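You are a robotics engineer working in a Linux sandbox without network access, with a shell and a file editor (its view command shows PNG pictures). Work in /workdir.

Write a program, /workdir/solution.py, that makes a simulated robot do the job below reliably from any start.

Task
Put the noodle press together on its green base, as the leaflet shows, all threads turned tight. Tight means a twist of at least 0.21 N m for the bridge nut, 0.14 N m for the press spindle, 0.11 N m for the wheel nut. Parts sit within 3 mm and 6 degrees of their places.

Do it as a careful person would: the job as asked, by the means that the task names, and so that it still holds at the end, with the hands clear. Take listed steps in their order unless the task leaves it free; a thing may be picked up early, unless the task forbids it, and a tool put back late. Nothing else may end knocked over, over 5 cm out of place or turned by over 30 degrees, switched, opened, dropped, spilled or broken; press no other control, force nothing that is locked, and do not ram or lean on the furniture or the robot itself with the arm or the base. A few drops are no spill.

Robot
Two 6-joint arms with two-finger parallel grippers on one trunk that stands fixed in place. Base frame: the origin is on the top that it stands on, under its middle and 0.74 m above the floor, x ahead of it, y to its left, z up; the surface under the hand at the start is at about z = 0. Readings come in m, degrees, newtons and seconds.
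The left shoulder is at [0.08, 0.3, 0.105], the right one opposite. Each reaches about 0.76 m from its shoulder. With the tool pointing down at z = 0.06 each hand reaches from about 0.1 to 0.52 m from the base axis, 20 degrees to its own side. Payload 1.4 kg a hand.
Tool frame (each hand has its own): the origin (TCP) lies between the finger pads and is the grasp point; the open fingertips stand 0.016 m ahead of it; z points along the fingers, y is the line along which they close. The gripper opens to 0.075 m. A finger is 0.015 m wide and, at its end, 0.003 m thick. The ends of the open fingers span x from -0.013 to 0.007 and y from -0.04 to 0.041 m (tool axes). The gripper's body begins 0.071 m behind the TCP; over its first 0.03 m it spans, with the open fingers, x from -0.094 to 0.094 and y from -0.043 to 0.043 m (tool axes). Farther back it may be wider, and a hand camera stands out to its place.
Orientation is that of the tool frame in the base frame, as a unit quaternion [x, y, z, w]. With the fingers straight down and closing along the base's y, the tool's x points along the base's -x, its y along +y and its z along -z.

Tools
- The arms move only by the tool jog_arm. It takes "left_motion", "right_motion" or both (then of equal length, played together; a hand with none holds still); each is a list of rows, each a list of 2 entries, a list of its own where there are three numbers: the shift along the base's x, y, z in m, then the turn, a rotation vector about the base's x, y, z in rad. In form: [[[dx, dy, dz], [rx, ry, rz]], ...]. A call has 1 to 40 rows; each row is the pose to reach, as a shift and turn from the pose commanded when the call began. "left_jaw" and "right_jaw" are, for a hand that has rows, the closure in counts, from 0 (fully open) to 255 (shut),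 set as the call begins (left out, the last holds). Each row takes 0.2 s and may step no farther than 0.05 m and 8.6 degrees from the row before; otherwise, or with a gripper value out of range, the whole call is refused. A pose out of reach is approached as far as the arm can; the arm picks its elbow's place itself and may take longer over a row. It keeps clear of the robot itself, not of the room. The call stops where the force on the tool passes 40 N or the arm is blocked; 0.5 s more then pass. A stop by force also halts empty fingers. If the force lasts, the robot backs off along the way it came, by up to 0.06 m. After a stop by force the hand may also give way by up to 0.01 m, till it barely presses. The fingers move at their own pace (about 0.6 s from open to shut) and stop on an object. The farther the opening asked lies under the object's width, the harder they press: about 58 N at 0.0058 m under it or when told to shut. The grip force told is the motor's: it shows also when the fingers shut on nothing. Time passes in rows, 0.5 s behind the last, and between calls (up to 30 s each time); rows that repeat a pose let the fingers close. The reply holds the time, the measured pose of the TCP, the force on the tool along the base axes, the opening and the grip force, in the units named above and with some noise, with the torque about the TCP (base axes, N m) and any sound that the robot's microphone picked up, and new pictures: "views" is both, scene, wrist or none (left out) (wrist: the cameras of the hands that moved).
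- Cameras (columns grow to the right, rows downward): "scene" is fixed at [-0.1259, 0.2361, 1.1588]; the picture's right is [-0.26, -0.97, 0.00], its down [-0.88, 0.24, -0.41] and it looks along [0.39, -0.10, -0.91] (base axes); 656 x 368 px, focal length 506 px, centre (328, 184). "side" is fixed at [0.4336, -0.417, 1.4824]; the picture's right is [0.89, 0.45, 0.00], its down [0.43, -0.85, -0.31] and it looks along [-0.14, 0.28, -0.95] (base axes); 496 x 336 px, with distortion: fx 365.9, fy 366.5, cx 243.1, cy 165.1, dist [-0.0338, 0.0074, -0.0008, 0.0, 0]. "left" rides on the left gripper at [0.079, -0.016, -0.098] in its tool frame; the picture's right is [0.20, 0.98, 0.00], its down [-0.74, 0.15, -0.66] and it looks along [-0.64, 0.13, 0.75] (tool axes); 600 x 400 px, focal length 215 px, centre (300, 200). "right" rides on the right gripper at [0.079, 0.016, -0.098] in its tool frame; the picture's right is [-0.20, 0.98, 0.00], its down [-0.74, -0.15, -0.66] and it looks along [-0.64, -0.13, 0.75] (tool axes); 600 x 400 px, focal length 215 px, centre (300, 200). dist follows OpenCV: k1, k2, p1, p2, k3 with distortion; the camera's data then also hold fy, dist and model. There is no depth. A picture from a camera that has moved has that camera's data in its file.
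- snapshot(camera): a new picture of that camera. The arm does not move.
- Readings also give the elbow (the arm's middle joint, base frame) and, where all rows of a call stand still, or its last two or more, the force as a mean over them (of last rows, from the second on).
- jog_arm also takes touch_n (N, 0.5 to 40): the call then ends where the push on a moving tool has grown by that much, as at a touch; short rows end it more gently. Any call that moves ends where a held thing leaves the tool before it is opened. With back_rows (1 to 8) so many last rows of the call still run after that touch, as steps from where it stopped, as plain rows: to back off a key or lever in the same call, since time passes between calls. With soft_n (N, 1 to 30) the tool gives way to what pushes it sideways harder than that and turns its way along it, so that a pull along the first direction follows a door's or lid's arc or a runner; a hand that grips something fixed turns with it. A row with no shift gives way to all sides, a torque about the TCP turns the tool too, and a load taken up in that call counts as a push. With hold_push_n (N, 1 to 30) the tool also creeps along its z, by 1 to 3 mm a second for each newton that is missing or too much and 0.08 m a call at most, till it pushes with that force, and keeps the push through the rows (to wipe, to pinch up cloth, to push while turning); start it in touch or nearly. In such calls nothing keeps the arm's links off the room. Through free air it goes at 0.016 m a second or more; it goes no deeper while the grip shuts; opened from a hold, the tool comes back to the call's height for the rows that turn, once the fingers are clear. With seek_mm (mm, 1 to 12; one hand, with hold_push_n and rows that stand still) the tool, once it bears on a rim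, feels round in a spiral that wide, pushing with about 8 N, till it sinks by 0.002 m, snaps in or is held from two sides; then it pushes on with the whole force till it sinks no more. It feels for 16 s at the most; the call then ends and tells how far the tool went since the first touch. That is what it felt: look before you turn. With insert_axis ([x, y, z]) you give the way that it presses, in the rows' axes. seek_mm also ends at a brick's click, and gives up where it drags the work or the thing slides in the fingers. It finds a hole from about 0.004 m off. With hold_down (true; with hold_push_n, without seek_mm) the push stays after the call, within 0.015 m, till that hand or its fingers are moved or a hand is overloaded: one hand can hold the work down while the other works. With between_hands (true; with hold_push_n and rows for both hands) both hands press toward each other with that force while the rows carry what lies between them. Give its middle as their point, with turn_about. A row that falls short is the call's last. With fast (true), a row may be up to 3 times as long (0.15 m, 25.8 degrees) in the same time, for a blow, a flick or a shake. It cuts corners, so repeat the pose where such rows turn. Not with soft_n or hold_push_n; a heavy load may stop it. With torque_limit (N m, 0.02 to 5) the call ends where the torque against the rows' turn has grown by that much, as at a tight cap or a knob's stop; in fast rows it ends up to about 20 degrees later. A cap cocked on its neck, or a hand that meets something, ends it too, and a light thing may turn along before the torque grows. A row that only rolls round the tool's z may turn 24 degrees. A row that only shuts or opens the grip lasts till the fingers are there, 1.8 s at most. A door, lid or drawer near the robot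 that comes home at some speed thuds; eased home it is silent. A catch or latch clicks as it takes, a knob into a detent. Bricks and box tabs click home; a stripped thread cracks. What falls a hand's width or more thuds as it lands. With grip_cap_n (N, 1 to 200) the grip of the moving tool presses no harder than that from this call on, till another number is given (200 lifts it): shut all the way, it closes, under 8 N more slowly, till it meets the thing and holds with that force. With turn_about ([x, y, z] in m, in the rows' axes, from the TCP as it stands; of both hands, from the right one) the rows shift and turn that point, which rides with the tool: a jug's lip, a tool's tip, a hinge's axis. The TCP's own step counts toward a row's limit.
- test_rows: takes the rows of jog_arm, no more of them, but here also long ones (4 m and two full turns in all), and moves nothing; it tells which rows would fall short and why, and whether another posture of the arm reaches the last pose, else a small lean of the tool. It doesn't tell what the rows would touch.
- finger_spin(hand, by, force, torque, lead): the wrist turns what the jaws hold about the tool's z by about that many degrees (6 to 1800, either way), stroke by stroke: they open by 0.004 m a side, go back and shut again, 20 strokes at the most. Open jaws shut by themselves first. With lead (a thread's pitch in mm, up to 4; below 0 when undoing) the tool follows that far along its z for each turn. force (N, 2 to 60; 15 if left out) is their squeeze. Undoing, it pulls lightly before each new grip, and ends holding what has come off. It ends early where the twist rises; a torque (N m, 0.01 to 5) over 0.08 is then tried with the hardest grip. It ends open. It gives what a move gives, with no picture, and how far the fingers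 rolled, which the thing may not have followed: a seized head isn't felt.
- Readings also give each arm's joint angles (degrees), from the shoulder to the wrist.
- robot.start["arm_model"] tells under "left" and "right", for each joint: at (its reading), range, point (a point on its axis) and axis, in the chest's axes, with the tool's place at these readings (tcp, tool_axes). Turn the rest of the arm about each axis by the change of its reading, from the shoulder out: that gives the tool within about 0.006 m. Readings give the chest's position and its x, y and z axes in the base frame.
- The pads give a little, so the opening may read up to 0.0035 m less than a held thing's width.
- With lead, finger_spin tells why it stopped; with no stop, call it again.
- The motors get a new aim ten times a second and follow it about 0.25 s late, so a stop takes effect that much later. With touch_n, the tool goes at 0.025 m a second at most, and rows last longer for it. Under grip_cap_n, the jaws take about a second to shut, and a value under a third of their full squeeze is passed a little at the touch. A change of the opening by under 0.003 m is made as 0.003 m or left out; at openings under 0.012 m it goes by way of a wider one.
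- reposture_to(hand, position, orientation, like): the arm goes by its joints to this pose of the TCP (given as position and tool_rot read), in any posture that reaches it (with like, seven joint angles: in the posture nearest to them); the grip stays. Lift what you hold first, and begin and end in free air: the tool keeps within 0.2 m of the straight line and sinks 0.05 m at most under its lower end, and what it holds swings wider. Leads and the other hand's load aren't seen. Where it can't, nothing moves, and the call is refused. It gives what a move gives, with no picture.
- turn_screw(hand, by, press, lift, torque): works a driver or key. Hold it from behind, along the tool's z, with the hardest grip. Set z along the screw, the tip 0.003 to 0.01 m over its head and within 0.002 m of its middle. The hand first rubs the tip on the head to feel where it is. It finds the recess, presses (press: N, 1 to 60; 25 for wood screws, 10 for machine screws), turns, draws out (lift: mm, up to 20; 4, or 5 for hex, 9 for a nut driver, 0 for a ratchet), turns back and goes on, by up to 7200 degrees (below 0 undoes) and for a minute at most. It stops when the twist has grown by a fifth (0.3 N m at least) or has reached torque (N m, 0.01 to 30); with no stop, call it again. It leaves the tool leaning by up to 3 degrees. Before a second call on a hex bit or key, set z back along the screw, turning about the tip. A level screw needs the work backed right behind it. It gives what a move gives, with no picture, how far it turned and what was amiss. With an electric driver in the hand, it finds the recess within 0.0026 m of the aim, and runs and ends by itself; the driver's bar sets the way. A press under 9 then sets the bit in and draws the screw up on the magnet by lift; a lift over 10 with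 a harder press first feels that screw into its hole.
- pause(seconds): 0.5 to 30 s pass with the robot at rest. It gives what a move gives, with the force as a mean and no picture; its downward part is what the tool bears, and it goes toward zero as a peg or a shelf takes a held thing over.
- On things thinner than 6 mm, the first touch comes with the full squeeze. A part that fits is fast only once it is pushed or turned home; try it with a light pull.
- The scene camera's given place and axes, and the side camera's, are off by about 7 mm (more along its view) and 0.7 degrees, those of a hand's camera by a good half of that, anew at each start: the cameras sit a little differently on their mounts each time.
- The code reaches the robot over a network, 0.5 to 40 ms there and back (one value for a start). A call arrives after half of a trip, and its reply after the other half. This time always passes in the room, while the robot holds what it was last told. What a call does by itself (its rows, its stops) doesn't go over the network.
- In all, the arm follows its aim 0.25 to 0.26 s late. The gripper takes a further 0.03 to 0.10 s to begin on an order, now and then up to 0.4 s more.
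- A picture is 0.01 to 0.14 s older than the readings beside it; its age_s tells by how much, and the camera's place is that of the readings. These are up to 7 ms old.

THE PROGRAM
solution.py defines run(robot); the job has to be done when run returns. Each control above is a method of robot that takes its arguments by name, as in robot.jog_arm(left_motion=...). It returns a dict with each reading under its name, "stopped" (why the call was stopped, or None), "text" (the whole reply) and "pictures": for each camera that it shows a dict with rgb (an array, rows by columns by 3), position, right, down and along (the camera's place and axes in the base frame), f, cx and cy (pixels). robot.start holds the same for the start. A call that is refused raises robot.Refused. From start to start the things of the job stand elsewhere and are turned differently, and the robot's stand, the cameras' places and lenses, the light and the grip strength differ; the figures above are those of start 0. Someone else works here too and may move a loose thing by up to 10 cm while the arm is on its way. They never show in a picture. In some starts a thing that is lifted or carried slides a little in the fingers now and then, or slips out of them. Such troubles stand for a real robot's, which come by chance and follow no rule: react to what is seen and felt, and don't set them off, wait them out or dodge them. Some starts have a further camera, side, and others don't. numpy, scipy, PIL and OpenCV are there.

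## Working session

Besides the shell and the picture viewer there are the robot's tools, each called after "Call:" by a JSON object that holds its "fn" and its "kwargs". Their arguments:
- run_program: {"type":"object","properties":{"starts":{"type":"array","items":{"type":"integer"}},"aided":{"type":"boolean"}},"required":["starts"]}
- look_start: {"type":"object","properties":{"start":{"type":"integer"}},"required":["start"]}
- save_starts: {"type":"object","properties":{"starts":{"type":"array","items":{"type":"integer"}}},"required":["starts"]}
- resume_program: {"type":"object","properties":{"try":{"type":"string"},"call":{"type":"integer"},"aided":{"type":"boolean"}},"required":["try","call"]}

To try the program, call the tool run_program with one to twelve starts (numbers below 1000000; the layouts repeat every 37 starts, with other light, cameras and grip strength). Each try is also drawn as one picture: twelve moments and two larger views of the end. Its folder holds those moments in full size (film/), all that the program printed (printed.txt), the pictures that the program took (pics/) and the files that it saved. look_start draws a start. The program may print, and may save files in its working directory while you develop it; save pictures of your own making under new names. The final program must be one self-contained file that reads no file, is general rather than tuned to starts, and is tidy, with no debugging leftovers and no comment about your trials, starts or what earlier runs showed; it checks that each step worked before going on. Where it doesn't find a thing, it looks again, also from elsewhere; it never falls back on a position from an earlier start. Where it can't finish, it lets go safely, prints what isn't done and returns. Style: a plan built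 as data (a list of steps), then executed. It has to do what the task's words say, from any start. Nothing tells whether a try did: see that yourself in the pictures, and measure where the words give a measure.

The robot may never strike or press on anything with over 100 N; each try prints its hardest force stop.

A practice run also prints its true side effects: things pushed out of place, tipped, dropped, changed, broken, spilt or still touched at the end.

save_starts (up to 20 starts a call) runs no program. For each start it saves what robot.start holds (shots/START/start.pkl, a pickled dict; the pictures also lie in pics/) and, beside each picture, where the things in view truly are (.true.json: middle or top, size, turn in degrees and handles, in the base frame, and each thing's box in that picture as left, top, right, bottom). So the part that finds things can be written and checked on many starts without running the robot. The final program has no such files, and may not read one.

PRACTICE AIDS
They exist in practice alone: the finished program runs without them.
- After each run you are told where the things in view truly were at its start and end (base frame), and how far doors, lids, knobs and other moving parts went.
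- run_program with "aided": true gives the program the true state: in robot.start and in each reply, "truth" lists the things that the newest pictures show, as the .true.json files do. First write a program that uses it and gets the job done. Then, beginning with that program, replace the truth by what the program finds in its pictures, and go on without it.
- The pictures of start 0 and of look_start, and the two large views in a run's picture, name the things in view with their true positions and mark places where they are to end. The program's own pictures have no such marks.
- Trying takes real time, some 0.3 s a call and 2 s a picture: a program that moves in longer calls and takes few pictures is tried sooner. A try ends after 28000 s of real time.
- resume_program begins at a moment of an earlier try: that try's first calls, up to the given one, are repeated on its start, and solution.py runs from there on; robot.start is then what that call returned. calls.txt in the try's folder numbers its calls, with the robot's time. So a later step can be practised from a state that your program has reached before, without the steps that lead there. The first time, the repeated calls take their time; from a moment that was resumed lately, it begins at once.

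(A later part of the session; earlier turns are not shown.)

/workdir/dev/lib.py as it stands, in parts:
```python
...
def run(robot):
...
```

```bash
cd /workdir; cat src/70_job.py
```

```text
# ---------------------------------------------------------------- the job

# A part goes to x on the base, in or on another part.  Heights (mm) are those of its foot: where it
# begins to engage and where it ends.  It goes the last millimetres (turn) only by turning, and a
# thread must then bear the torque (N m).
Step = namedtuple("Step", "kind x on entry seat turn torque", defaults=[0, 0])
PLAN = [
    Step("drip pan", 0, "base", 22, 18),
    Step("noodle sieve", 0, "drip pan", 35, 21),
    Step("short pillar", ROD_X, "base", 211, 18),
    Step("short pillar", -ROD_X, "base", 211, 18),
    Step("barrel yoke", 0, "base", 211, 73),
    Step("noodle die", 0, "barrel yoke", 89, 83),
    Step("dough barrel", 0, "noodle die", 97, 86),
    Step("wooden plunger", 0, "dough barrel", 146, 86),
    Step("thrust pad", 0, "wooden plunger", 165, 158),
    Step("tall pillar", ROD_X, "base", 211, 83),
    Step("tall pillar", -ROD_X, "base", 211, 83),
    Step("press bridge", 0, "base", 211, 183),
    Step("bridge nut", ROD_X, "base", 211, 197, 7.3, 0.21),
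    Step("bridge nut", -ROD_X, "base", 211, 197, 7.3, 0.21),
    Step("press spindle", 0, "press bridge", 207, 176, 9.5, 0.14),
    Step("hand wheel", 0, "press spindle", 247, 225, 9),
    Step("wheel nut", 0, "press spindle", 247, 237, 5.5, 0.11),
]
OUTLOOKS = np.array([[-12, -15, 87, 80, -8, -72], [-2, -22, 99, 78, -33, -99], [54, -2, 88, 77, -53, -106],
                     [89, -20, 108, 81, -64, -104], [58, -18, 94, 81, 21, 72], [1, -24, 104, 81, 42, 104]]) * DEG
ATTEMPTS = 10
SURVEY = [*OUTLOOKS[:4], PARK, *OUTLOOKS[4:], PARK]


class Job:
    def __init__(self, robot):
        self.robot, self.world = robot, World()
        self.mishaps = Trouble, robot.Refused, np.linalg.LinAlgError, cv2.error
        self.world.note(robot.start)
        self.arms = {hand: Arm(robot, self.world, hand) for hand in SIDE}
        self.views, self.wanted, self.ruled_out, self.failed_grips = [], None, [], []

    # ------------------------------------------------------------ seeing

    def rise(self, arm):
        """Lifts the tool straight up, leaning it outward as much as the wrist needs."""
        start = arm.pose
        tilts = np.arange(0, 60, 2)[:, None] * DEG * np.r_[0, 0, 0, np.sin(arm.q[0]), -np.cos(arm.q[0]), 0]
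        path = [arm.q]
        for height in np.arange(0.015, 0.28 - start[2, 3], 0.015):
            q = arm.joints(shift(z=height) @ nudged(start, tilts))
            path.append(q[np.minimum(joint_leeway(q), 3 * DEG).argmax()])
        if len(path) > 1:
            arm.follow(paced(arm.hand, np.array(path), 0.5))

    def pictures(self, *arms):
        """New views from the cameras of these arms."""
        reply = self.robot.jog_arm(views="wrist", **{arm.hand + "_motion": [[[0, 0, 0], [0, 0, 0]]] for arm in arms})
        self.world.note(reply)
        return [self.world.view(arm.hand, reply["pictures"][arm.hand]) for arm in arms]

    def overviews(self):
        return [self.world.view(camera, self.robot.snapshot(camera=camera)["pictures"][camera])
                for camera in self.robot.start["pictures"] if camera not in SIDE]

    def gather(self):
        """Adds views of the whole table to the kept ones."""
        for hand, postures in (("left", [PARK]), ("right", SURVEY), ("left", SURVEY)):
            for q in postures:
                self.arms[hand].travel(mirrored(hand, q))
                if q is not PARK:
                    self.world.kept += self.pictures(self.arms[hand])
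        self.world.kept += self.overviews()

    def survey(self):
        world = self.world
        world.kept = [world.view(camera, picture) for camera, picture in self.robot.start["pictures"].items()]
        for arm in self.arms.values():
            self.rise(arm)
        self.gather()
        map_table(world, world.kept)
        if missing(world, "base"):
            raise Trouble("the base is nowhere to be seen")
        find_leaflet(world, world.kept, world.the("base"))
        world.add("wall", backward(world.pose(world.the("base"))), spread_of(1, 1))
        for kind in STOCK:
            while missing(world, kind):
                world.lose(world.add(kind, np.eye(4), spread_of(1, 1)))
                locate(world, world.kept, world.things[-1], ANYWHERE, least_support(kind))
        self.check_headings(world.kept, world.present)
        world.kept = []

    def look(self, *arms):
        """Fits the world to new pictures from these arms; gives each seen thing's support."""
        self.views = self.pictures(*arms)
        supports = self.study(self.views)
        built = [support for thing, support in supports.items() if thing.fitted or thing.kind == "base"]
        if built and np.median(built) < 0.25 and follow_base(self.world, self.views, self.overviews()) > 0.008:
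            raise Trouble("the base has shifted")
        return supports

    def study(self, views):
        world = self.world
        for thing in world.present:
            if thing.holder:
                world.loosen(thing, spread_of([0.4, 0.1, 0.4], 0.5), np.zeros(3))
            else:
                world.loosen(thing, resting_spread(thing.kind, thing.anchor, 0.3, 0.1))
        supports, changed = world.supports(world.fit(views)), False
        for thing, support in supports.items():
            if thing.holder:
                changed |= self.follow_slide(views, thing, support)
            elif support < 0.3 and not thing.fitted and thing.kind != "base" and (paints_of(thing.kind) or thing is self.wanted):
                thing.lost = True
                changed |= locate(world, views, thing, NEARBY, least_support(thing.kind) + 0.1)
                thing.lost = False
        changed |= self.check_headings(views, [thing for thing in supports if supports[thing] > 0.3])
        return world.supports(world.fit(views)) if changed else supports

    def follow_slide(self, views, thing, support):
        """Tries whether the views show a held thing slid or tipped in the fingers."""
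        if support > (0.9 if len(views) > 1 else 0.6):
            return False
        down = -self.world.tool(thing.holder)[2, :3]
        large = bounding_ball(thing.kind)[1] > 0.025
        slid = [shift(*down * drop) @ turn(1, angle * DEG) @ self.world.local(thing)
                for angle in ((0, -10, 10) if large else [0]) for drop in (0, 0.006)]
        spread = spread_of([2.5, 1, 2.5], [2, 4, 2] if large else [1, 2, 1])
        return self.world.try_poses(views, thing, slid if support < 0.75 else slid[:1], spread, support + 0.06)

    def check_headings(self, views, things):
        """Settles what outlines leave in doubt: how the spokes lie, and which end of the spindle is which."""
        world, changed = self.world, False
        for thing in things:
            if thing.kind == "hand wheel" and not thing.holder:
                align_spokes(world, views, thing)
            if thing.kind in LYING and not (thing.holder or thing.fitted):
                pose = world.pose(thing)
                if min(length((world.camera_at(view)[0] - pose)[:3, 3]) for view in views) < 0.25 or len(views) > 2:
                    poses = [pose, end_for_end(thing.kind, pose)]
                    changed = world.try_poses(views, thing, poses, resting_spread(thing.kind, pose, 2, 4), 0.3)
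        return changed

    def find_on_base(self, step, thing):
        """Looks from two sides whether a lost thing is in its place, or stuck on the way there."""
        world, seat = self.world, self.seat_pose(step)
        for arm in sorted(self.arms.values(), key=lambda arm: length((arm.pose - seat)[:3, 3])):
            arm.travel(viewpoint(world, arm.space(), middle_of(thing.kind, seat), 0.22, 40 * DEG))
        self.look(*self.arms.values())
        poses = list(seat @ shift(z=np.linspace(step.turn, step.entry - step.seat, 3) * MM))
        for piece in SHAPES[thing.kind]:
            if piece.colour == "hole":
                poses += list(poses[0] @ shift(piece.x) @ turn(2, np.array([8, -8, 16, -16]) * DEG) @ shift(-piece.x))
        if world.try_poses(self.views, thing, [seat, *poses], spread_of(4, 4), 0.6):
            thing.lost = False
            thing.fitted = self.sits(thing, seat, step.turn * MM * bool(step.torque))

    def sits(self, thing, seat, leeway=0.0):
        """Whether the thing is seen on its seat, or up to so far above it."""
        pose = inverse(seat) @ self.world.pose(thing)
        off = pose[:3, 3] - np.clip(pose[2, 3], 0, leeway) * UP
        return not thing.lost and length(off) < 0.0035 and pose[2, 2] > np.cos(6 * DEG)

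    def look_at(self, arm, point, distance, elevation, across=None):
        """Adds a view of a point on the table to the kept ones."""
        self.park(self.arms[OTHER[arm.hand]])
        arm.travel(viewpoint(self.world, arm.space(), point, distance, elevation * DEG, across))
        self.look(arm)
        self.world.kept += self.views

    def nearest_arms(self, point):
        return sorted(self.arms.values(), key=lambda arm: length(arm_root(arm.hand) - point))

    def find(self, thing):
        """Seeks a lost thing: from over its last place with either hand, then all over the table."""
        world = self.world
        last = middle_of(thing.kind, world.pose(thing)) * [1, 1, 0]
        try:
            for arm in self.nearest_arms(last):
                self.look_at(arm, last, 0.32, 65)
                reach = NEARBY * (2 if paints_of(thing.kind) else 1)
                if locate(world, world.kept, thing, reach, least_support(thing.kind) + 0.1, True, self.ruled_out):
                    break
            else:
                self.gather()
                world.fit(world.kept[2:])
                if not locate(world, world.kept, thing, ANYWHERE, least_support(thing.kind), True, self.ruled_out):
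                    self.ruled_out = []
                    raise Trouble("it is nowhere to be seen")
            world.kept = []
            if thing.kind in TUMBLING:
                self.inspect(thing)
        finally:
            world.kept = []

    def inspect(self, thing):
        """Looks closely at a found thing, from above and toward one end, to tell how it rests."""
        world, kind = self.world, thing.kind
        arm = self.nearest_arms(world.pose(thing)[:3, 3])[0]
        for distance, elevation in ((0.18, 70), (0.13 + height_of(kind) / 2, 35)):
            pose = world.pose(thing)
            self.look_at(arm, middle_of(kind, pose), distance, elevation, np.cross(UP, pose[:3, 2]))
            thing.lost = True
            locate(world, world.kept, thing, 0.06, 0.4, True)
        if thing.lost:
            self.ruled_out.append(middle_of(kind, world.pose(thing)))
            raise Trouble("what was found is something else")
        settle_attitude(world, world.kept, thing)

    # ------------------------------------------------------------ taking and setting down

    def park(self, arm):
        if joint_travel(arm.q - mirrored(arm.hand, PARK)) > 0.03:
            arm.travel(mirrored(arm.hand, PARK))

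    def allowed(self, hand, pose):
        """Whether a grip is worth trying: it hasn't failed, and the robot's own guard lets the tool there."""
        arm = self.arms[hand]
        if any(length(step_between(pose, failed) / spread_of(15, 20)) < 1 for failed in self.failed_grips):
            return False
        if min(length(pose[:2, 3] - arm_root(side)[:2]) for side in SIDE) > 0.27 and pose[0, 3] > 0.2:
            return True
        self.park(self.arms[OTHER[hand]])
        rows = step_between(tool_pose(hand, arm.aim), tool_pose(hand, np.linspace(arm.aim, arm.joints(shift(z=-0.004) @ pose), 40)))
        return not re.search(r"40 \(row", self.robot.test_rows(**{hand + "_motion": rows.reshape(-1, 2, 3).tolist()})["text"])

    def approach(self, thing, transfer):
        """Puts the open fingers round the thing, checking on the way that it is there; tells whether they got there."""
        world, arm, hold = self.world, self.arms[transfer.hand], transfer.hold

        def above(height):
            pose = world.pose(thing) @ transfer.spin @ hold.pose
            return pose @ shift(z=-height) if transfer.towed else shift(z=height) @ pose

        planned, clear, arm.hold = above(0), above(hover(thing.kind)), hold
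        self.park(self.arms[OTHER[arm.hand]])
        arm.stay(opening=hold.opening)
        arm.travel(arm.joints(clear))
        for height in (0.015, 0.0):
            if self.look(arm).get(thing, 1) < 0.3:
                self.ruled_out.append(middle_of(thing.kind, world.pose(thing)))
                world.lose(thing)
            if thing.lost or length(step_between(planned, above(0)) / spread_of(12, 12)) > 1:
                arm.glide(clear)
                raise Trouble("it isn't where it was")
            arm.glide(above(height))
        return arm.settle(above(0), 1.2 * MM) < 0.004

    def pick(self, thing, transfer):
        world, arm, hold = self.world, self.arms[transfer.hand], transfer.hold
        reached = self.approach(thing, transfer)
        if reached:
            arm.stay(opening=0, grip_cap_n=200)
        taken_at, lift = arm.pose, shift(z=lift_for(world, thing))
        if reached and max(hold.width - 0.005, 0.3 * hold.width) < arm.opening < hold.width + 0.003:
            world.hand_over(thing, arm.hand, spread_of(0.1, 0.1))
            world.loosen(thing, spread_of([0.4, 3, 0.4], [2, 0.7, 2]), np.zeros(3))
            world.pinch(thing, carry(transfer.spin, hold.pinched))
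            arm.held = thing
            arm.glide(lift @ taken_at, 0.4)
            if arm.read("force")[2] > -8 or (arm.pose - lift @ taken_at)[2, 3] > -0.025:
                arm.settle(lift @ taken_at, 0.012, 1)
                self.look(arm)
                return
        self.failed_grips.append(taken_at)
        arm.release()
        arm.glide(lift @ taken_at)
        self.look(arm)
        raise Trouble("the fingers didn't get it")

    def tow(self, thing, transfer):
        """Drags the thing over the table, and looks where it has got to."""
        world, arm = self.world, self.arms[transfer.hand]
        way = shift(*(transfer.goal - world.pose(thing))[:2, 3])
        self.approach(thing, transfer)
        arm.stay(opening=0, grip_cap_n=30)
        arm.glide(way @ arm.pose, 0.25, push=0 if transfer.hold.width else 3, pressing=True)
        arm.release()
        arm.glide(arm.pose @ shift(z=-hover(thing.kind)))
        world.put(thing, transfer.goal, spread_of(1, 1))
        world.lose(thing)

    def watch(self, berth, elevation):
        """Sends the other hand to where its camera sees the berth's entry from the side."""
        world, arm, watcher = self.world, berth.arm, self.arms[OTHER[berth.arm.hand]]
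        space, mouth = Space(world, watcher.hand, watcher.opening, other_q=berth.postures()), berth.seat()[:3, 3] + berth.entry * UP
        across = mouth - (arm.pose @ world.mount(arm.hand))[:3, 3]
        watcher.travel(viewpoint(world, space, mouth, 0.18, elevation, across))

    def bring(self, berth, elevation=20 * DEG):
        """Carries the held thing to just over its entry, and lines it up under both cameras."""
        arm = berth.arm
        self.park(self.arms[OTHER[arm.hand]])
        arm.travel(arm.joints(berth.tool(berth.entry + 0.022)))
        self.watch(berth, elevation)
        for height in (0.01, 0.004):
            self.look(*self.arms.values())
            arm.glide(berth.tool(berth.entry + height))
        arm.settle(berth.tool(berth.entry + 0.003), 0.9 * MM)

    def let_go(self, berth, height=0.0, on=None):
        """Leaves the thing at this height over its seat; tells whether both cameras then show it there."""
        world, arm, thing = self.world, berth.arm, berth.thing
        left_at, seat = world.pose(thing), shift(z=height) @ berth.seat()
        aside = np.clip((left_at - seat)[:2, 3], -MM, MM) if on else (left_at - seat)[:2, 3]
        arm.release()
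        world.put(thing, shift(*aside) @ seat @ turn(2, yaw_of(inverse(seat) @ left_at)),
                  spread_of([1, 1, 0.5], [0.3, 0.3, 1]) if on else resting_spread(thing.kind, seat, 2, 2), on)
        arm.glide(shift(z=0.02) @ arm.pose, 0.4)
        views = self.pictures(*self.arms.values())
        support = self.study(views).get(thing, 1)
        if support < 0.6 and not world.try_poses(views, thing, [left_at], spread_of(3, 4), max(support + 0.2, 0.55)) and support < 0.25:
            world.lose(thing)
        arm.glide(shift(z=berth.entry - height + 0.008) @ arm.pose, 0.6)
        return self.sits(thing, shift(z=height) @ berth.seat())

    def set_down(self, arm, spot=None):
        """Puts the held thing on the table."""
        if spot is None:
            spot = Chooser(self.world, arm.held).spot_for(arm.hand, arm.hold)
        berth = Berth(arm, arm.held, spot.copy, hover(arm.held.kind) - 0.022, False)
        self.bring(berth, 30 * DEG)
        berth.sink(0, 0.5 * MM)
        self.let_go(berth)

    def lower(self, arm):
        """Puts the held thing straight down on whatever is under it."""
        start = arm.pose
        for _ in range(40):
            arm.nudge(np.r_[-0.01 * UP, 0, 0, 0])
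            if arm.read("force")[2] > 5.5:
                break
        arm.release()
        arm.glide(start)

    # ------------------------------------------------------------ the steps

    def seat_pose(self, step):
        """A part's place: as near to its place on the base as the part that takes it allows."""
        seat = self.world.pose(self.world.the("base")) @ shift(step.x * MM, 0, step.seat * MM)
        below = self.world.pose(self.world.the(step.on))
        aside = (below @ shift(step.x * MM, 0, step.entry * MM - below[2, 3]) - seat)[:2, 3]
        return shift(*unit(aside) * max(length(aside) - 0.5 * MM, 0)) @ seat

    def take(self, step, thing):
        """Gets the thing into a hand, held so that it can go to its place."""
        for _ in range(6):
            if thing.lost:
                self.find(thing)
            rise = (step.entry - step.seat) * MM + 0.025
            transfer = Chooser(self.world, thing).choose(self.seat_pose(step), rise, step.turn > 0, self.allowed)
            if transfer.towed:
                self.tow(thing, transfer)
                continue
            self.pick(thing, transfer)
            if transfer.goal is None:
                return
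            self.set_down(self.arms[thing.holder], transfer.goal)
        raise Trouble("no grip suits its place")

    def fit(self, step, thing, attempt):
        """Puts the held thing in its place, or into the start of its thread."""
        arm = self.arms[thing.holder]
        berth = Berth(arm, thing, partial(self.seat_pose, step), (step.entry - step.seat) * MM, step.turn > 0)
        self.bring(berth, (20, 40, 10)[attempt % 3] * DEG)
        height, look = step.turn * MM if step.torque else 0.0, partial(self.look, *self.arms.values())
        try:
            berth.insert(step.turn * MM, look)
            if step.turn and not step.torque:
                berth.key()
            look()
            if berth.heights.max() > height + 0.0035 or length(berth.offset[:2]) > 0.005:
                raise Trouble("it doesn't go in")
            if step.torque:
                berth.start_thread()
        except Trouble:
            if berth.withdraw() or not arm.held:
                raise
        thing.fitted = True
        thing.fitted = self.let_go(berth, height, self.world.the("base"))
        if not thing.fitted:
            raise Trouble("it doesn't sit in its place")

    def screw(self, step, thing):
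        """Turns a thing that has caught its thread down till it is tight."""
        world, chooser = self.world, Chooser(self.world, thing)
        hand, hold = chooser.options[chooser.rate_goal(self.seat_pose(step), 0.035, True).argmax()]
        arm, seat = self.arms[hand], partial(self.seat_pose, step)
        arm.hold, height = hold, np.clip((world.pose(thing) - seat())[2, 3], MM, step.turn * MM)
        berth = Berth(arm, thing, seat, 0.012, True)
        self.park(self.arms[OTHER[hand]])
        arm.stay(opening=hold.opening)
        arm.travel(arm.joints(berth.tool(height + 0.025)))
        self.watch(berth, 20 * DEG)
        self.look(*self.arms.values())
        arm.glide(berth.tool(height))
        arm.settle(berth.tool(height), 1.2 * MM)
        world.loosen(thing, spread_of([0, 0, step.turn / 2], 0))
        try:
            berth.tighten(height, step.torque)
        except Trouble:
            arm.release()
            arm.glide(shift(z=0.025) @ arm.pose)
            self.look(*self.arms.values())
            raise
        world.put(thing, seat(), spread_of(1, 1))
        if not self.let_go(berth, 0.0, world.the("base")):
            raise Trouble("it is tight short of its place")

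    def do(self, step):
        """Carries a step out; after a mishap it goes on from whatever state that left."""
        spare = [thing for thing in self.world.things if thing.kind == step.kind and not thing.fitted]
        thing = min(spare, key=lambda thing: (thing.lost, length((self.world.pose(thing) - self.seat_pose(step))[:2, 3])))
        self.wanted, self.ruled_out, self.failed_grips, regrip = thing, [], [], False
        for attempt in range(ATTEMPTS):
            held_before = bool(thing.holder)
            try:
                if thing.holder and regrip:
                    self.set_down(self.arms[thing.holder])
                if thing.lost and length((self.world.pose(thing) - self.seat_pose(step))[:2, 3]) < 0.08:
                    self.find_on_base(step, thing)
                if not (thing.fitted or thing.holder):
                    self.take(step, thing)
                if not thing.fitted:
                    self.fit(step, thing, attempt)
                if step.torque:
                    self.screw(step, thing)
                return
            except self.mishaps as trouble:
                print(f"{step.kind}: {trouble}")
                regrip = isinstance(trouble, BadGrip) or (held_before and not regrip)
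        raise Trouble(f"the {step.kind} could not be fitted")

    def leave(self):
        """Sets down what is still held, and clears the hands off the work."""
        for arm in sorted(self.arms.values(), key=lambda arm: not arm.held):
            for put_away in (self.set_down, self.set_down, self.lower):
                with suppress(*self.mishaps):
                    if arm.held:
                        put_away(arm)
            with suppress(*self.mishaps):
                self.park(arm)


def run(robot):
    job, steps = Job(robot), list(PLAN)
    try:
        job.survey()
        while steps:
            job.do(steps[0])
            steps.pop(0)
    except job.mishaps as trouble:
        print(f"Stopped: {trouble}.  Not done: {', '.join(step.kind for step in steps)}.")
    job.leave()
```

```bash
cd /workdir; sed -i "s/'left joints','right joints')))/'left joints','right joints','stops so far')))/" dev/harness.py; grep -n "stops so far" dev/harness.py; bash dev/build.sh; cp dev/lib.py solution.py; cp -r src src_027; cat dev/ed.py dev/lk.py dev/calls.py dev/fallen.py
```

```text
98:    return ' | '.join(l for l in r['text'].split('\n') if not l.startswith(('time','left_','right_','chest','left joints','right joints','stops so far')))
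import os;os.chdir('/workdir')
def edit(f,*pairs):
    import glob
    f=glob.glob(f'src/{f}*')[0] if f.isdigit() else f;s=open(f).read()
    for a,b in pairs:
        if isinstance(a,tuple): i=s.index(a[0]);j=s.index(a[1],i) if a[1] else len(s);s=s[:i]+b+s[j:]
        else: assert s.count(a)==1,(f,a,s.count(a));s=s.replace(a,b)
    open(f,'w').write(s);os.system('bash dev/build.sh')
# lk.py scale cols run:n ...   replays looks and draws them; crop option via env C=x0,y0,x1,y1
import sys; sys.path.insert(0,'/workdir/dev')
from harness import *
from tv import draw,grid
def replay(d,n):
    j,V=loadviews(f'/workdir/runs/{d}/look{int(n.rstrip("+")):04d}.pkl');w=j.world;v=V[n.count('+')]
    j.study(V);return w,v,[w.match(v,t,o) for t,o in w.outlines(v,w.things).items()]
def items(args):
    for a in args:
        if ':' in a: d,a=a.split(':');d=d.replace('.','_start')
        yield d,a
if __name__=='__main__':
    ims=[];sc=float(sys.argv[1]);C=[int(float(x)*sc) for x in os.environ.get('C','0,0,600,400').split(',')]
    for d,n in items(sys.argv[3:]):
        w,v,ms=replay(d,n)
        if os.environ.get('RAW'): w.things=[];ms=[]
        im=np.ascontiguousarray(draw(w,v,ms,sc,False)[C[1]:C[3],C[0]:C[2]]);cv2.putText(im,d[9:]+':'+n,(4,14),0,.5,(0,255,255));ims.append(im)
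    cv2.imwrite('/workdir/v/a.png',grid(ims,int(sys.argv[2])))
# calls.py run.start a b
import sys; sys.path.insert(0,'/workdir/dev')
from harness import *
L=readlog(sys.argv[1].replace('.','_start'));t=0
for n,name,k,r in L:
    if 'time' not in r: continue
    if int(sys.argv[2])<=n<=int(sys.argv[3]) and (len(sys.argv)<5 or n%int(sys.argv[4])==int(sys.argv[2])%int(sys.argv[4])):
        h='left' if 'left_motion' in k else 'right';m=np.array(k.get(h+'_motion',[[[0]*3]*2]))
        print(n,h[0],len(m),round(r['time']-t,1),six(m[-1].ravel())[[0,1,2,5]],mm(r[h+'_position']),'F',r[h+'_force'],'Tz',r[h+'_torque'][2],mm(r[h+'_gripper_width']),r[h+'_finger_force'],*[f'{a[-5:]}={v if not isinstance(v,float) else round(v,2)}' for a,v in k.items() if 'motion' not in a],'' if r.get('views') or 'views' in k else extra(r)[:80])
    t=r['time']
# offline: random fallen poses, in the real order; how often is there a plan?
from plans import *
def trial(seed):
    rnd=np.random.default_rng(seed);s=seed%37;j=make(s);w=j.world;i=rnd.choice([2,3,6,7,8,9,10,12,13,16,14]);txt=''
    for k,st in enumerate(PLAN[:i+1]):
        c=[t for t in w.things if t.kind==st.kind and not t.fitted]
        if not c: 
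            if k==i: return
            continue
        th=min(c,key=lambda t:length((w.pose(t)-j.seat_pose(st))[:2,3]))
        if k<i: w.put(th,j.seat_pose(st),spread_of(1,1));th.fitted=True
    c=Chooser(w,th);m=middle_of(th.kind,w.pose(th))
    while True:
        P=shift(*(m[:2]+rnd.normal(size=2)*.06))@turn(2,rnd.uniform(0,7))@(attitudes(th.kind)[1] if 'nut' not in th.kind or rnd.random()<.5 else end_for_end(th.kind,np.eye(4)))
        if c.room_at(P)>0.001: break
    w.put(th,P,spread_of(1,1));r0=c.room_at(P);t0=time.time()
    try:
        for k in range(8):
            c=Chooser(w,th);x=c.choose(j.seat_pose(st),(st.entry-st.seat)*MM+0.025,st.turn>0,lambda *a:True)
            txt+=' '+x.hand[0]+(str(tilt(x.hold)) if abs(x.hold.pose[2,1])<.9 else 'E')
            if x.goal is None: break
            if x.towed:
                txt+='(tow %d)'%(length((x.goal-w.pose(th))[:3,3])*1000)
            w.put(getattr(x,'thing',None) or th,x.goal,spread_of(1,1))
        else: txt+=' LOOP'
    except Trouble as t: txt+=' FAIL %s'%t
    m=middle_of(th.kind,P);near=min([t for t in w.things if t is not th],key=lambda t:min(piece_distance(p,carry(inverse(w.pose(t))@P,body_balls(th.kind)[:,:3])).min() for p in SHAPES[t.kind]))
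    return '%d %s%s r%.2f room %.0f(%s) %.0fs:%s'%(seed,th.kind,' UD' if P[2,2]<-.5 else '',min(length((m-arm_root(h))[:2]) for h in SIDE),r0*1000,near.kind,time.time()-t0,txt)
if __name__=='__main__':
    from multiprocessing import Pool
    with Pool(2) as p:
        R=[r for r in p.map(trial,eval(sys.argv[1]),1) if r];B=[r for r in R if 'FAIL' in r or 'LOOP' in r]
        print(*(R if len(sys.argv)>2 else B),'%d of %d bad'%(len(B),len(R)),sep='\n')
```

Call:
{"fn": "run_program", "kwargs": {"starts": [42,64]}}

```text
start 42: the program crashed; ended at 862 s after 477 calls; force stops 0; side effects: np high1 is still touched; picture: runs/027_start42/film.png
truly, at the start (base frame, m): drip pan middle [0.182, 0.074, 0.009], turned 171.0 degrees; noodle sieve middle [0.216, 0.27, 0.013], turned 26.0 degrees; barrel yoke middle [0.383, 0.203, 0.008], turned -109.0 degrees; noodle die middle [0.358, -0.222, 0.007], turned 88.0 degrees; dough barrel middle [0.151, -0.554, 0.03], turned -56.0 degrees; wooden plunger middle [0.247, -0.438, 0.04], turned -41.0 degrees; thrust pad middle [0.449, -0.551, 0.009], turned 163.0 degrees; press bridge middle [0.522, 0.256, 0.012], turned -114.0 degrees; short pillar middle [0.275, -0.53, 0.028], turned 81.0 degrees; tall pillar middle [0.506, -0.193, 0.05], turned -102.0 degrees; short pillar middle [0.214, -0.277, 0.028], turned -107.0 degrees; tall pillar middle [0.353, -0.34, 0.05], turned -104.0 degrees; hand wheel middle [0.391, 0.467, 0.006], turned 1.0 degrees; bridge nut middle [0.539, -0.465, 0.01], turned 21.0 degrees; bridge nut middle [0.496, -0.271, 0.01], turned -26.0 degrees; press spindle middle [0.17, -0.061, 0.013], turned -163.0 degrees
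truly, at the end (base frame, m): drip pan middle [0.381, -0.058, 0.027], turned 150.0 degrees; noodle sieve middle [0.382, -0.059, 0.034], turned 46.0 degrees; barrel yoke middle [0.38, -0.058, 0.081], turned -77.0 degrees; noodle die middle [0.38, -0.058, 0.09], turned 140.0 degrees; dough barrel middle [0.381, -0.058, 0.116], turned 35.0 degrees; wooden plunger middle [0.382, -0.057, 0.126], turned 70.0 degrees; thrust pad middle [0.382, -0.058, 0.167], turned -115.0 degrees; press bridge middle [0.38, -0.059, 0.189], turned -78.0 degrees; short pillar middle [0.398, -0.138, 0.046], turned 152.0 degrees; tall pillar middle [0.362, 0.022, 0.133], turned -59.0 degrees; short pillar middle [0.362, 0.022, 0.046], turned -63.0 degrees; tall pillar middle [0.301, -0.107, 0.181], turned -8.0 degrees; hand wheel middle [0.391, 0.467, 0.006], turned 1.0 degrees; bridge nut middle [0.539, -0.465, 0.01], turned 21.0 degrees; bridge nut middle [0.496, -0.271, 0.01], turned -26.0 degrees; press spindle middle [0.17, -0.061, 0.013], turned -163.0 degrees
drip pan: it isn't where it was
barrel yoke: it slipped out of the fingers
tall pillar: row 1 steps farther than a row can; nothing moved
press bridge: the base has shifted
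press bridge: the arm was stopped on its way
press bridge: it doesn't sit in its place
press bridge: there is no free way for the arm
press bridge: there is no free way for the arm
press bridge: there is no free way for the arm
press bridge: there is no free way for the arm
press bridge: there is no free way for the arm
press bridge: there is no free way for the arm
press bridge: there is no free way for the arm
Stopped: the press bridge could not be fitted.  Not done: press bridge, bridge nut, bridge nut, press spindle, hand wheel, wheel nut.
Traceback (most recent call last):
  File "solution.py", line 2406, in run
    job.leave()
    ~~~~~~~~~^^
  File "solution.py", line 2392, in leave
    put_away(arm)
    ~~~~~~~~^^^^^
  File "solution.py", line 2272, in set_down
    spot = Chooser(self.world, arm.held).spot_for(arm.hand, arm.hold)
  File "solution.py", line 1770, in spot_for
    merit = self.rate(held, shift(z=gap) @ spots, hover(self.thing.kind), symmetries(self.thing.kind, 12)).max(1)
            ~~~~~~~~~^^^^^^^^^^^^^^^^^^^^^^^^^^^^^^^^^^^^^^^^^^^^^^^^^^^^^^^^^^^^^^^^^^^^^^^^^^^^^^^^^^^^^
  File "solution.py", line 1685, in rate
    return comfort(self.spaces[hand, hold.opening], tools, rise) + hold.merit / 2
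                   ~~~~~~~~~~~^^^^^^^^^^^^^^^^^^^^
KeyError: ('right', 0.04)

start 64: the program ran to its end; ended at 1297 s after 655 calls; force stops 0; side effects: none; picture: runs/027_start64/film.png
truly, at the start (base frame, m): drip pan middle [0.317, 0.37, 0.009], turned 139.0 degrees; noodle sieve middle [0.469, 0.537, 0.013], turned -122.0 degrees; barrel yoke middle [0.646, 0.322, 0.008], turned -136.0 degrees; noodle die middle [0.475, -0.023, 0.007], turned 67.0 degrees; dough barrel middle [0.419, -0.252, 0.03], turned 36.0 degrees; wooden plunger middle [0.102, 0.027, 0.04], turned 49.0 degrees; thrust pad middle [0.326, -0.011, 0.009], turned 3.0 degrees; press bridge middle [0.677, 0.183, 0.012], turned -138.0 degrees; short pillar middle [0.382, 0.276, 0.028], turned -125.0 degrees; tall pillar middle [0.236, 0.003, 0.05], turned -135.0 degrees; short pillar middle [0.027, -0.093, 0.028], turned -135.0 degrees; tall pillar middle [0.375, -0.121, 0.05], turned -122.0 degrees; hand wheel middle [0.808, 0.445, 0.006], turned -168.0 degrees; bridge nut middle [0.183, -0.083, 0.01], turned 134.0 degrees; bridge nut middle [0.338, -0.242, 0.01], turned 142.0 degrees; press spindle middle [0.52, 0.035, 0.013], turned 83.0 degrees
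truly, at the end (base frame, m): drip pan middle [0.43, 0.134, 0.027], turned 165.0 degrees; noodle sieve middle [0.43, 0.134, 0.034], turned -108.0 degrees; barrel yoke middle [0.431, 0.133, 0.081], turned -135.0 degrees; noodle die middle [0.432, 0.133, 0.09], turned 44.0 degrees; dough barrel middle [0.432, 0.132, 0.116], turned 57.0 degrees; wooden plunger middle [0.433, 0.132, 0.126], turned 112.0 degrees; thrust pad middle [0.434, 0.133, 0.167], turned 49.0 degrees; press bridge middle [0.677, 0.183, 0.012], turned -138.0 degrees; short pillar middle [0.49, 0.192, 0.046], turned -138.0 degrees; tall pillar middle [0.49, 0.192, 0.133], turned -89.0 degrees; short pillar middle [0.374, 0.076, 0.046], turned 0.0 degrees; tall pillar middle [0.326, -0.135, 0.011], turned 176.0 degrees; hand wheel middle [0.808, 0.445, 0.006], turned -168.0 degrees; bridge nut middle [0.183, -0.083, 0.01], turned 134.0 degrees; bridge nut middle [0.338, -0.242, 0.01], turned 142.0 degrees; press spindle middle [0.52, 0.035, 0.013], turned 84.0 degrees
tall pillar: it slipped out of the fingers
tall pillar: what was found is something else
tall pillar: it is nowhere to be seen
tall pillar: what was found is something else
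tall pillar: it is nowhere to be seen
tall pillar: what was found is something else
tall pillar: it is nowhere to be seen
tall pillar: what was found is something else
tall pillar: it is nowhere to be seen
tall pillar: what was found is something else
Stopped: the tall pillar could not be fitted.  Not done: tall pillar, press bridge, bridge nut, bridge nut, press spindle, hand wheel, wheel nut.
```

```bash
cd /workdir; ls runs/027_start42 runs/027_start42/pics | head -30; ls runs/027_start42/pics | wc -l; sed -n 395,460p runs/027_start42/calls.txt | cut -c1-220
```

```text
runs/027_start42:
calls.txt
film
film.png
pics
printed.txt
solution.py

runs/027_start42/pics:
000_left.json
000_left.png
000_right.json
000_right.png
000_scene.json
000_scene.png
000_side.json
000_side.png
007_right.json
007_right.png
009_right.json
009_right.png
012_right.json
012_right.png
014_right.json
014_right.png
019_right.json
019_right.png
022_right.json
022_right.png
027_left.json
364
395 707.9 s jog_arm
396 711.2 s jog_arm
397 715.1 s jog_arm
398 715.8 s jog_arm
399 718.9 s jog_arm
400 719.7 s jog_arm
401 721.5 s jog_arm
402 722.2 s jog_arm
403 723.6 s jog_arm
404 724.4 s jog_arm
405 725.3 s jog_arm
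406 727.4 s jog_arm
407 728.1 s jog_arm
408 732.6 s jog_arm
409 736.7 s jog_arm
410 737.4 s jog_arm
411 739.7 s jog_arm
412 740.4 s jog_arm
413 741.9 s jog_arm
414 743.2 s jog_arm
415 745.0 s jog_arm
416 746.7 s jog_arm
417 748.4 s jog_arm
418 749.1 s jog_arm
419 767.1 s jog_arm
420 767.9 s jog_arm
421 768.6 s jog_arm
422 769.3 s jog_arm
423 770.9 s jog_arm
424 771.6 s jog_arm
425 774.1 s jog_arm
426 775.4 s jog_arm
427 776.7 s jog_arm
428 778.0 s jog_arm
429 779.6 s jog_arm
430 781.1 s jog_arm
431 782.6 s jog_arm
432 784.2 s jog_arm
433 785.7 s jog_arm
434 787.2 s jog_arm
435 789.0 s jog_arm
436 790.7 s jog_arm
437 792.4 s jog_arm
438 797.2 s jog_arm
439 798.3 s jog_arm
440 801.3 s jog_arm
441 802.0 s jog_arm
442 802.3 s snapshot
443 802.3 s snapshot
444 805.0 s jog_arm
445 805.8 s jog_arm
446 807.9 s jog_arm
447 808.6 s jog_arm
448 810.4 s jog_arm
449 811.1 s jog_arm
450 812.6 s jog_arm
451 813.6 s jog_arm
452 815.3 s jog_arm
453 816.6 s jog_arm
454 817.3 s jog_arm
455 822.2 s jog_arm
456 824.9 s jog_arm
457 828.2 s jog_arm
458 830.5 s jog_arm
459 836.4 s jog_arm
460 838.2 s jog_arm
```

View /workdir/runs/027_start42/film.png

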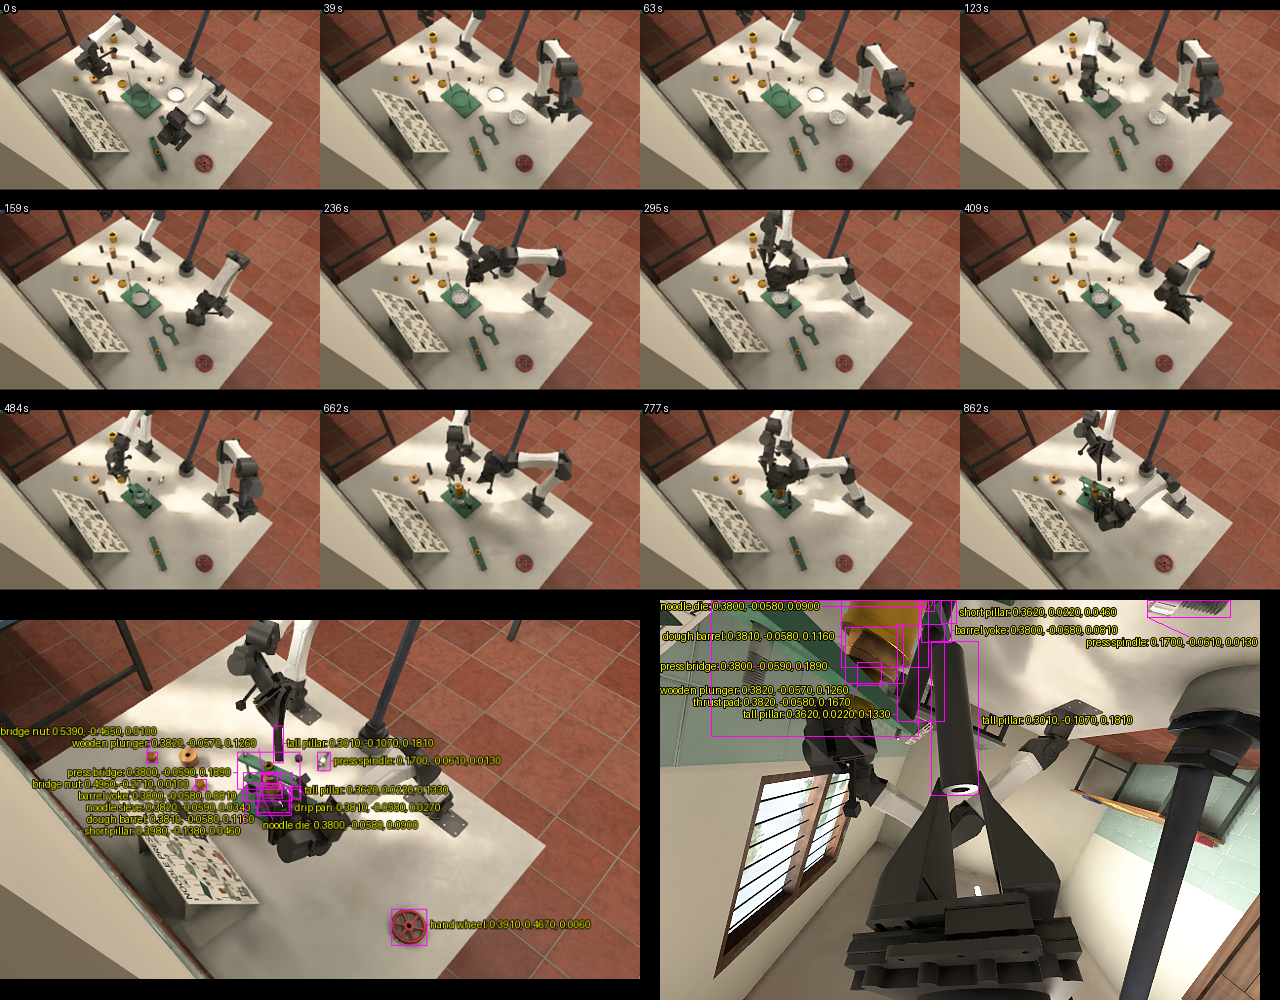

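```bash
cd /workdir; cat > dev/pics.py <<'E'
# pics.py run.start scale cols n[l|r|s|d] ...
import sys,cv2,numpy as np,glob,os
d='/workdir/runs/'+sys.argv[1].replace('.','_start')+'/pics/';sc=float(sys.argv[2]);cols=int(sys.argv[3]);ims=[]
C=[int(x) for x in os.environ.get('C','0,0,600,400').split(',')]
for a in sys.argv[4:]:
    cam={'l':'left','r':'right','s':'scene','d':'side'}.get(a[-1]);n=int(a[:-1] if cam else a)
    for f in sorted(glob.glob(d+'%03d_%s.png'%(n,cam or '*'))):
        im=cv2.resize(cv2.imread(f),(600,400))[C[1]:C[3],C[0]:C[2]];im=cv2.resize(im,None,fx=sc,fy=sc,interpolation=cv2.INTER_AREA if sc<1 else cv2.INTER_CUBIC);cv2.putText(im,f.split('/')[-1][:-4],(4,14),0,.5,(0,255,255));ims.append(im)
while len(ims)%cols: ims.append(0*ims[0])
cv2.imwrite('/workdir/v/a.png',np.vstack([np.hstack(ims[i:i+cols]) for i in range(0,len(ims),cols)]))
E
ls runs/027_start42/pics | grep png | awk -F_ '$1>385 && $1<445' | tr '\n' ' '; python dev/pics.py 027.42 0.8 3 407 410 412 418 422 424
```

```text
387_right.png 392_right.png 396_left.png 396_right.png 398_left.png 398_right.png 406_left.png 406_right.png 410_left.png 410_right.png 417_right.png 419_right.png 423_right.png 426_left.png 426_right.png 428_left.png 428_right.png 436_left.png 436_right.png 440_left.png 440_right.png 
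```

View /workdir/v/a.png

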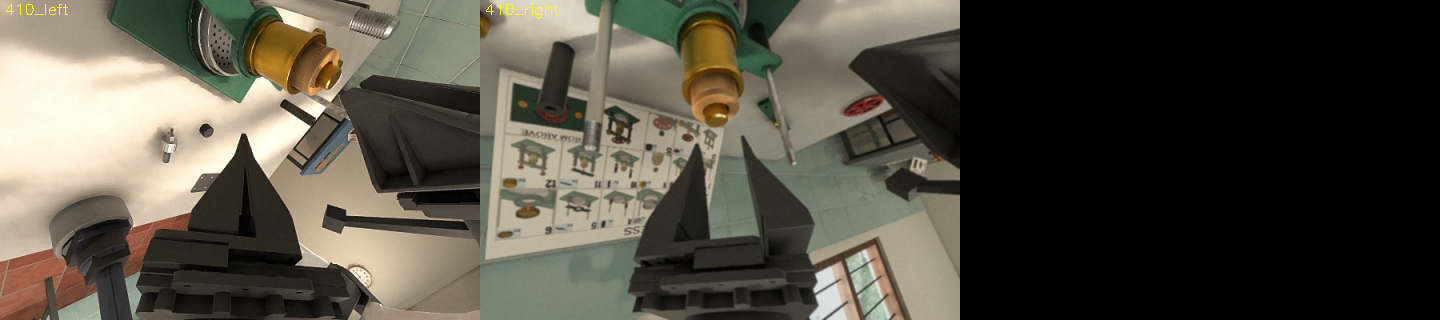

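```bash
cd /workdir; ls runs/027_start42/pics | grep png | awk -F_ '$1>440 && $1<530' | sed 's/.png//;s/_left/l/;s/_right/r/' | tr '\n' ' '; awk '{print $4}' runs/027_start42/calls.txt | sort | uniq -c
```

```text
445r 447r 452r 456l 456r 458l 458r 464l 464r 470l 470r 489l 490_scene 491_side 495l 497l 502l 509l 509r 511l 511r 515l 515r 519l 519r 523l 523r     465 jog_arm
      6 snapshot
      5 test_rows
```

```bash
cd /workdir; python dev/pics.py 027.42 0.8 3 452 456 458 464 470
```

```text
(no output)
```

View /workdir/v/a.png

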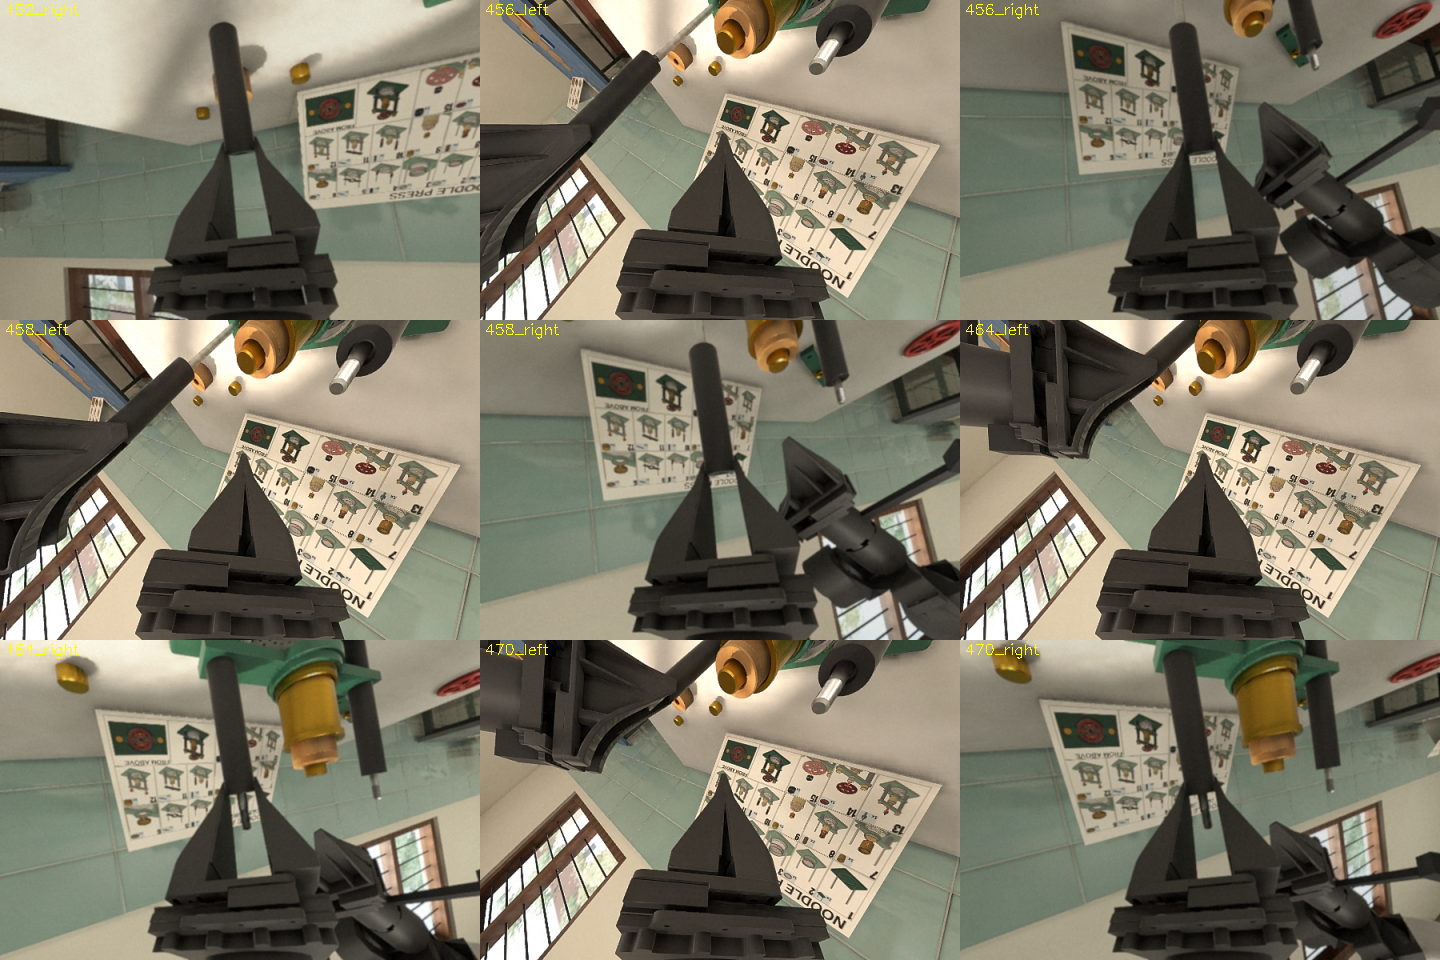

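```bash
cd /workdir; ls runs/027_start64/pics | grep png | awk -F_ '$1>430 && $1<560' | sed 's/.png//;s/_left/l/;s/_right/r/' | tr '\n' ' '
```

```text
432r 436r 438r 442l 445l 447l 449l 453l 455l 458_scene 459_side 461r 464r 466r 469l 472r 475r 477r 479r 483r 485r 489l 491l 493l 495l 500l 502l 505_scene 506_side 508r 511l 514r 516r 518r 520r 524r 527r 531l 533l 535l 537l 541l 543l 546_scene 547_side 549r 552r 554r 557l 
```

View /workdir/runs/027_start64/film.png

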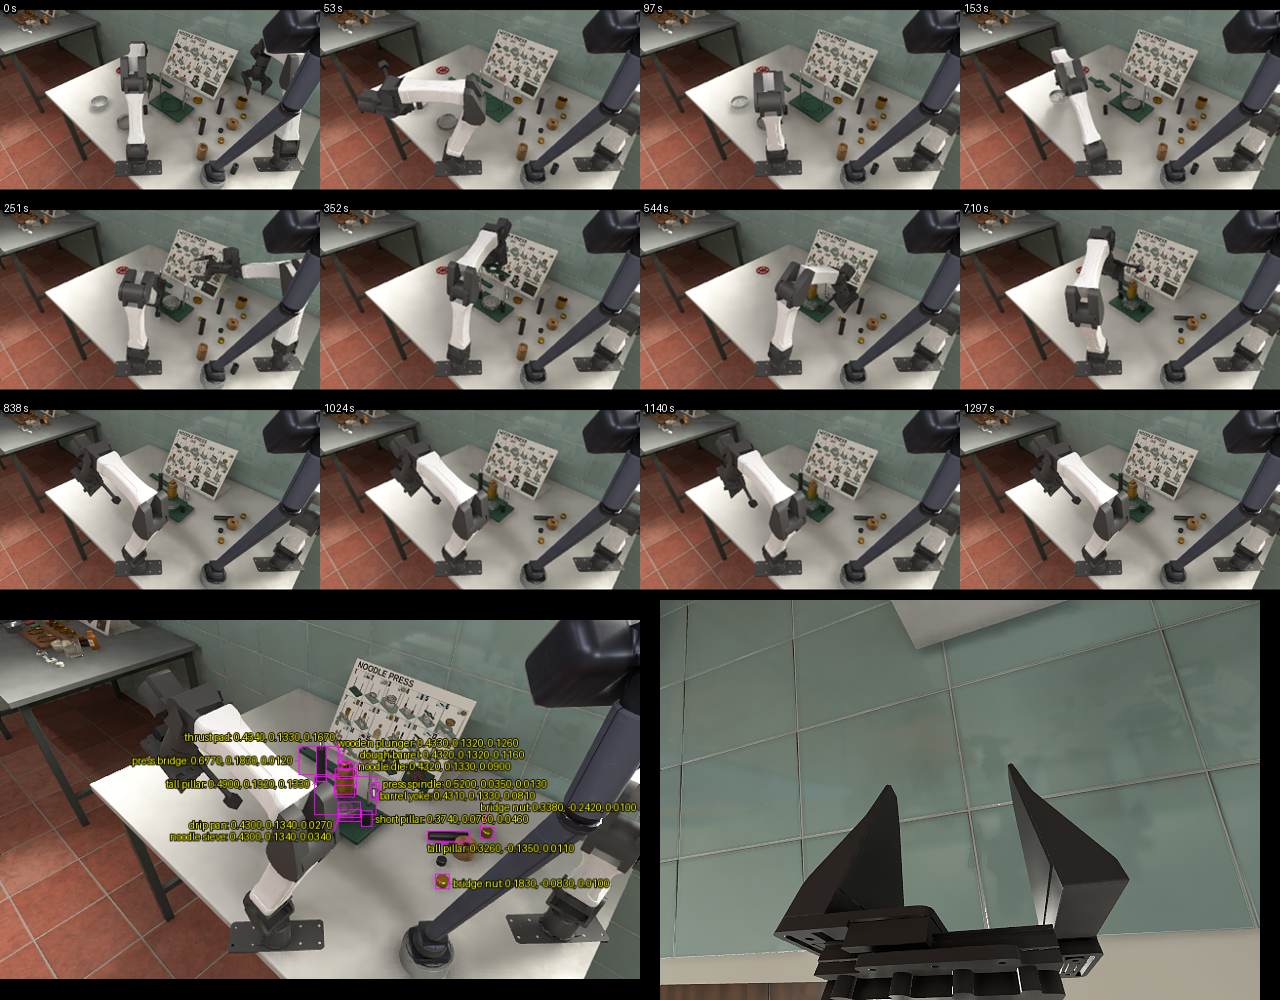

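```bash
cd /workdir; ls runs/027_start64/pics | grep png | awk -F_ '$1>395 && $1<432' | sed 's/.png//;s/_left/l/;s/_right/r/' | tr '\n' ' '; python dev/pics.py 027.64 0.8 3 461 464 466
```

```text
399l 399r 404l 407l 413l 418r 422l 426r 428r 430r 
```

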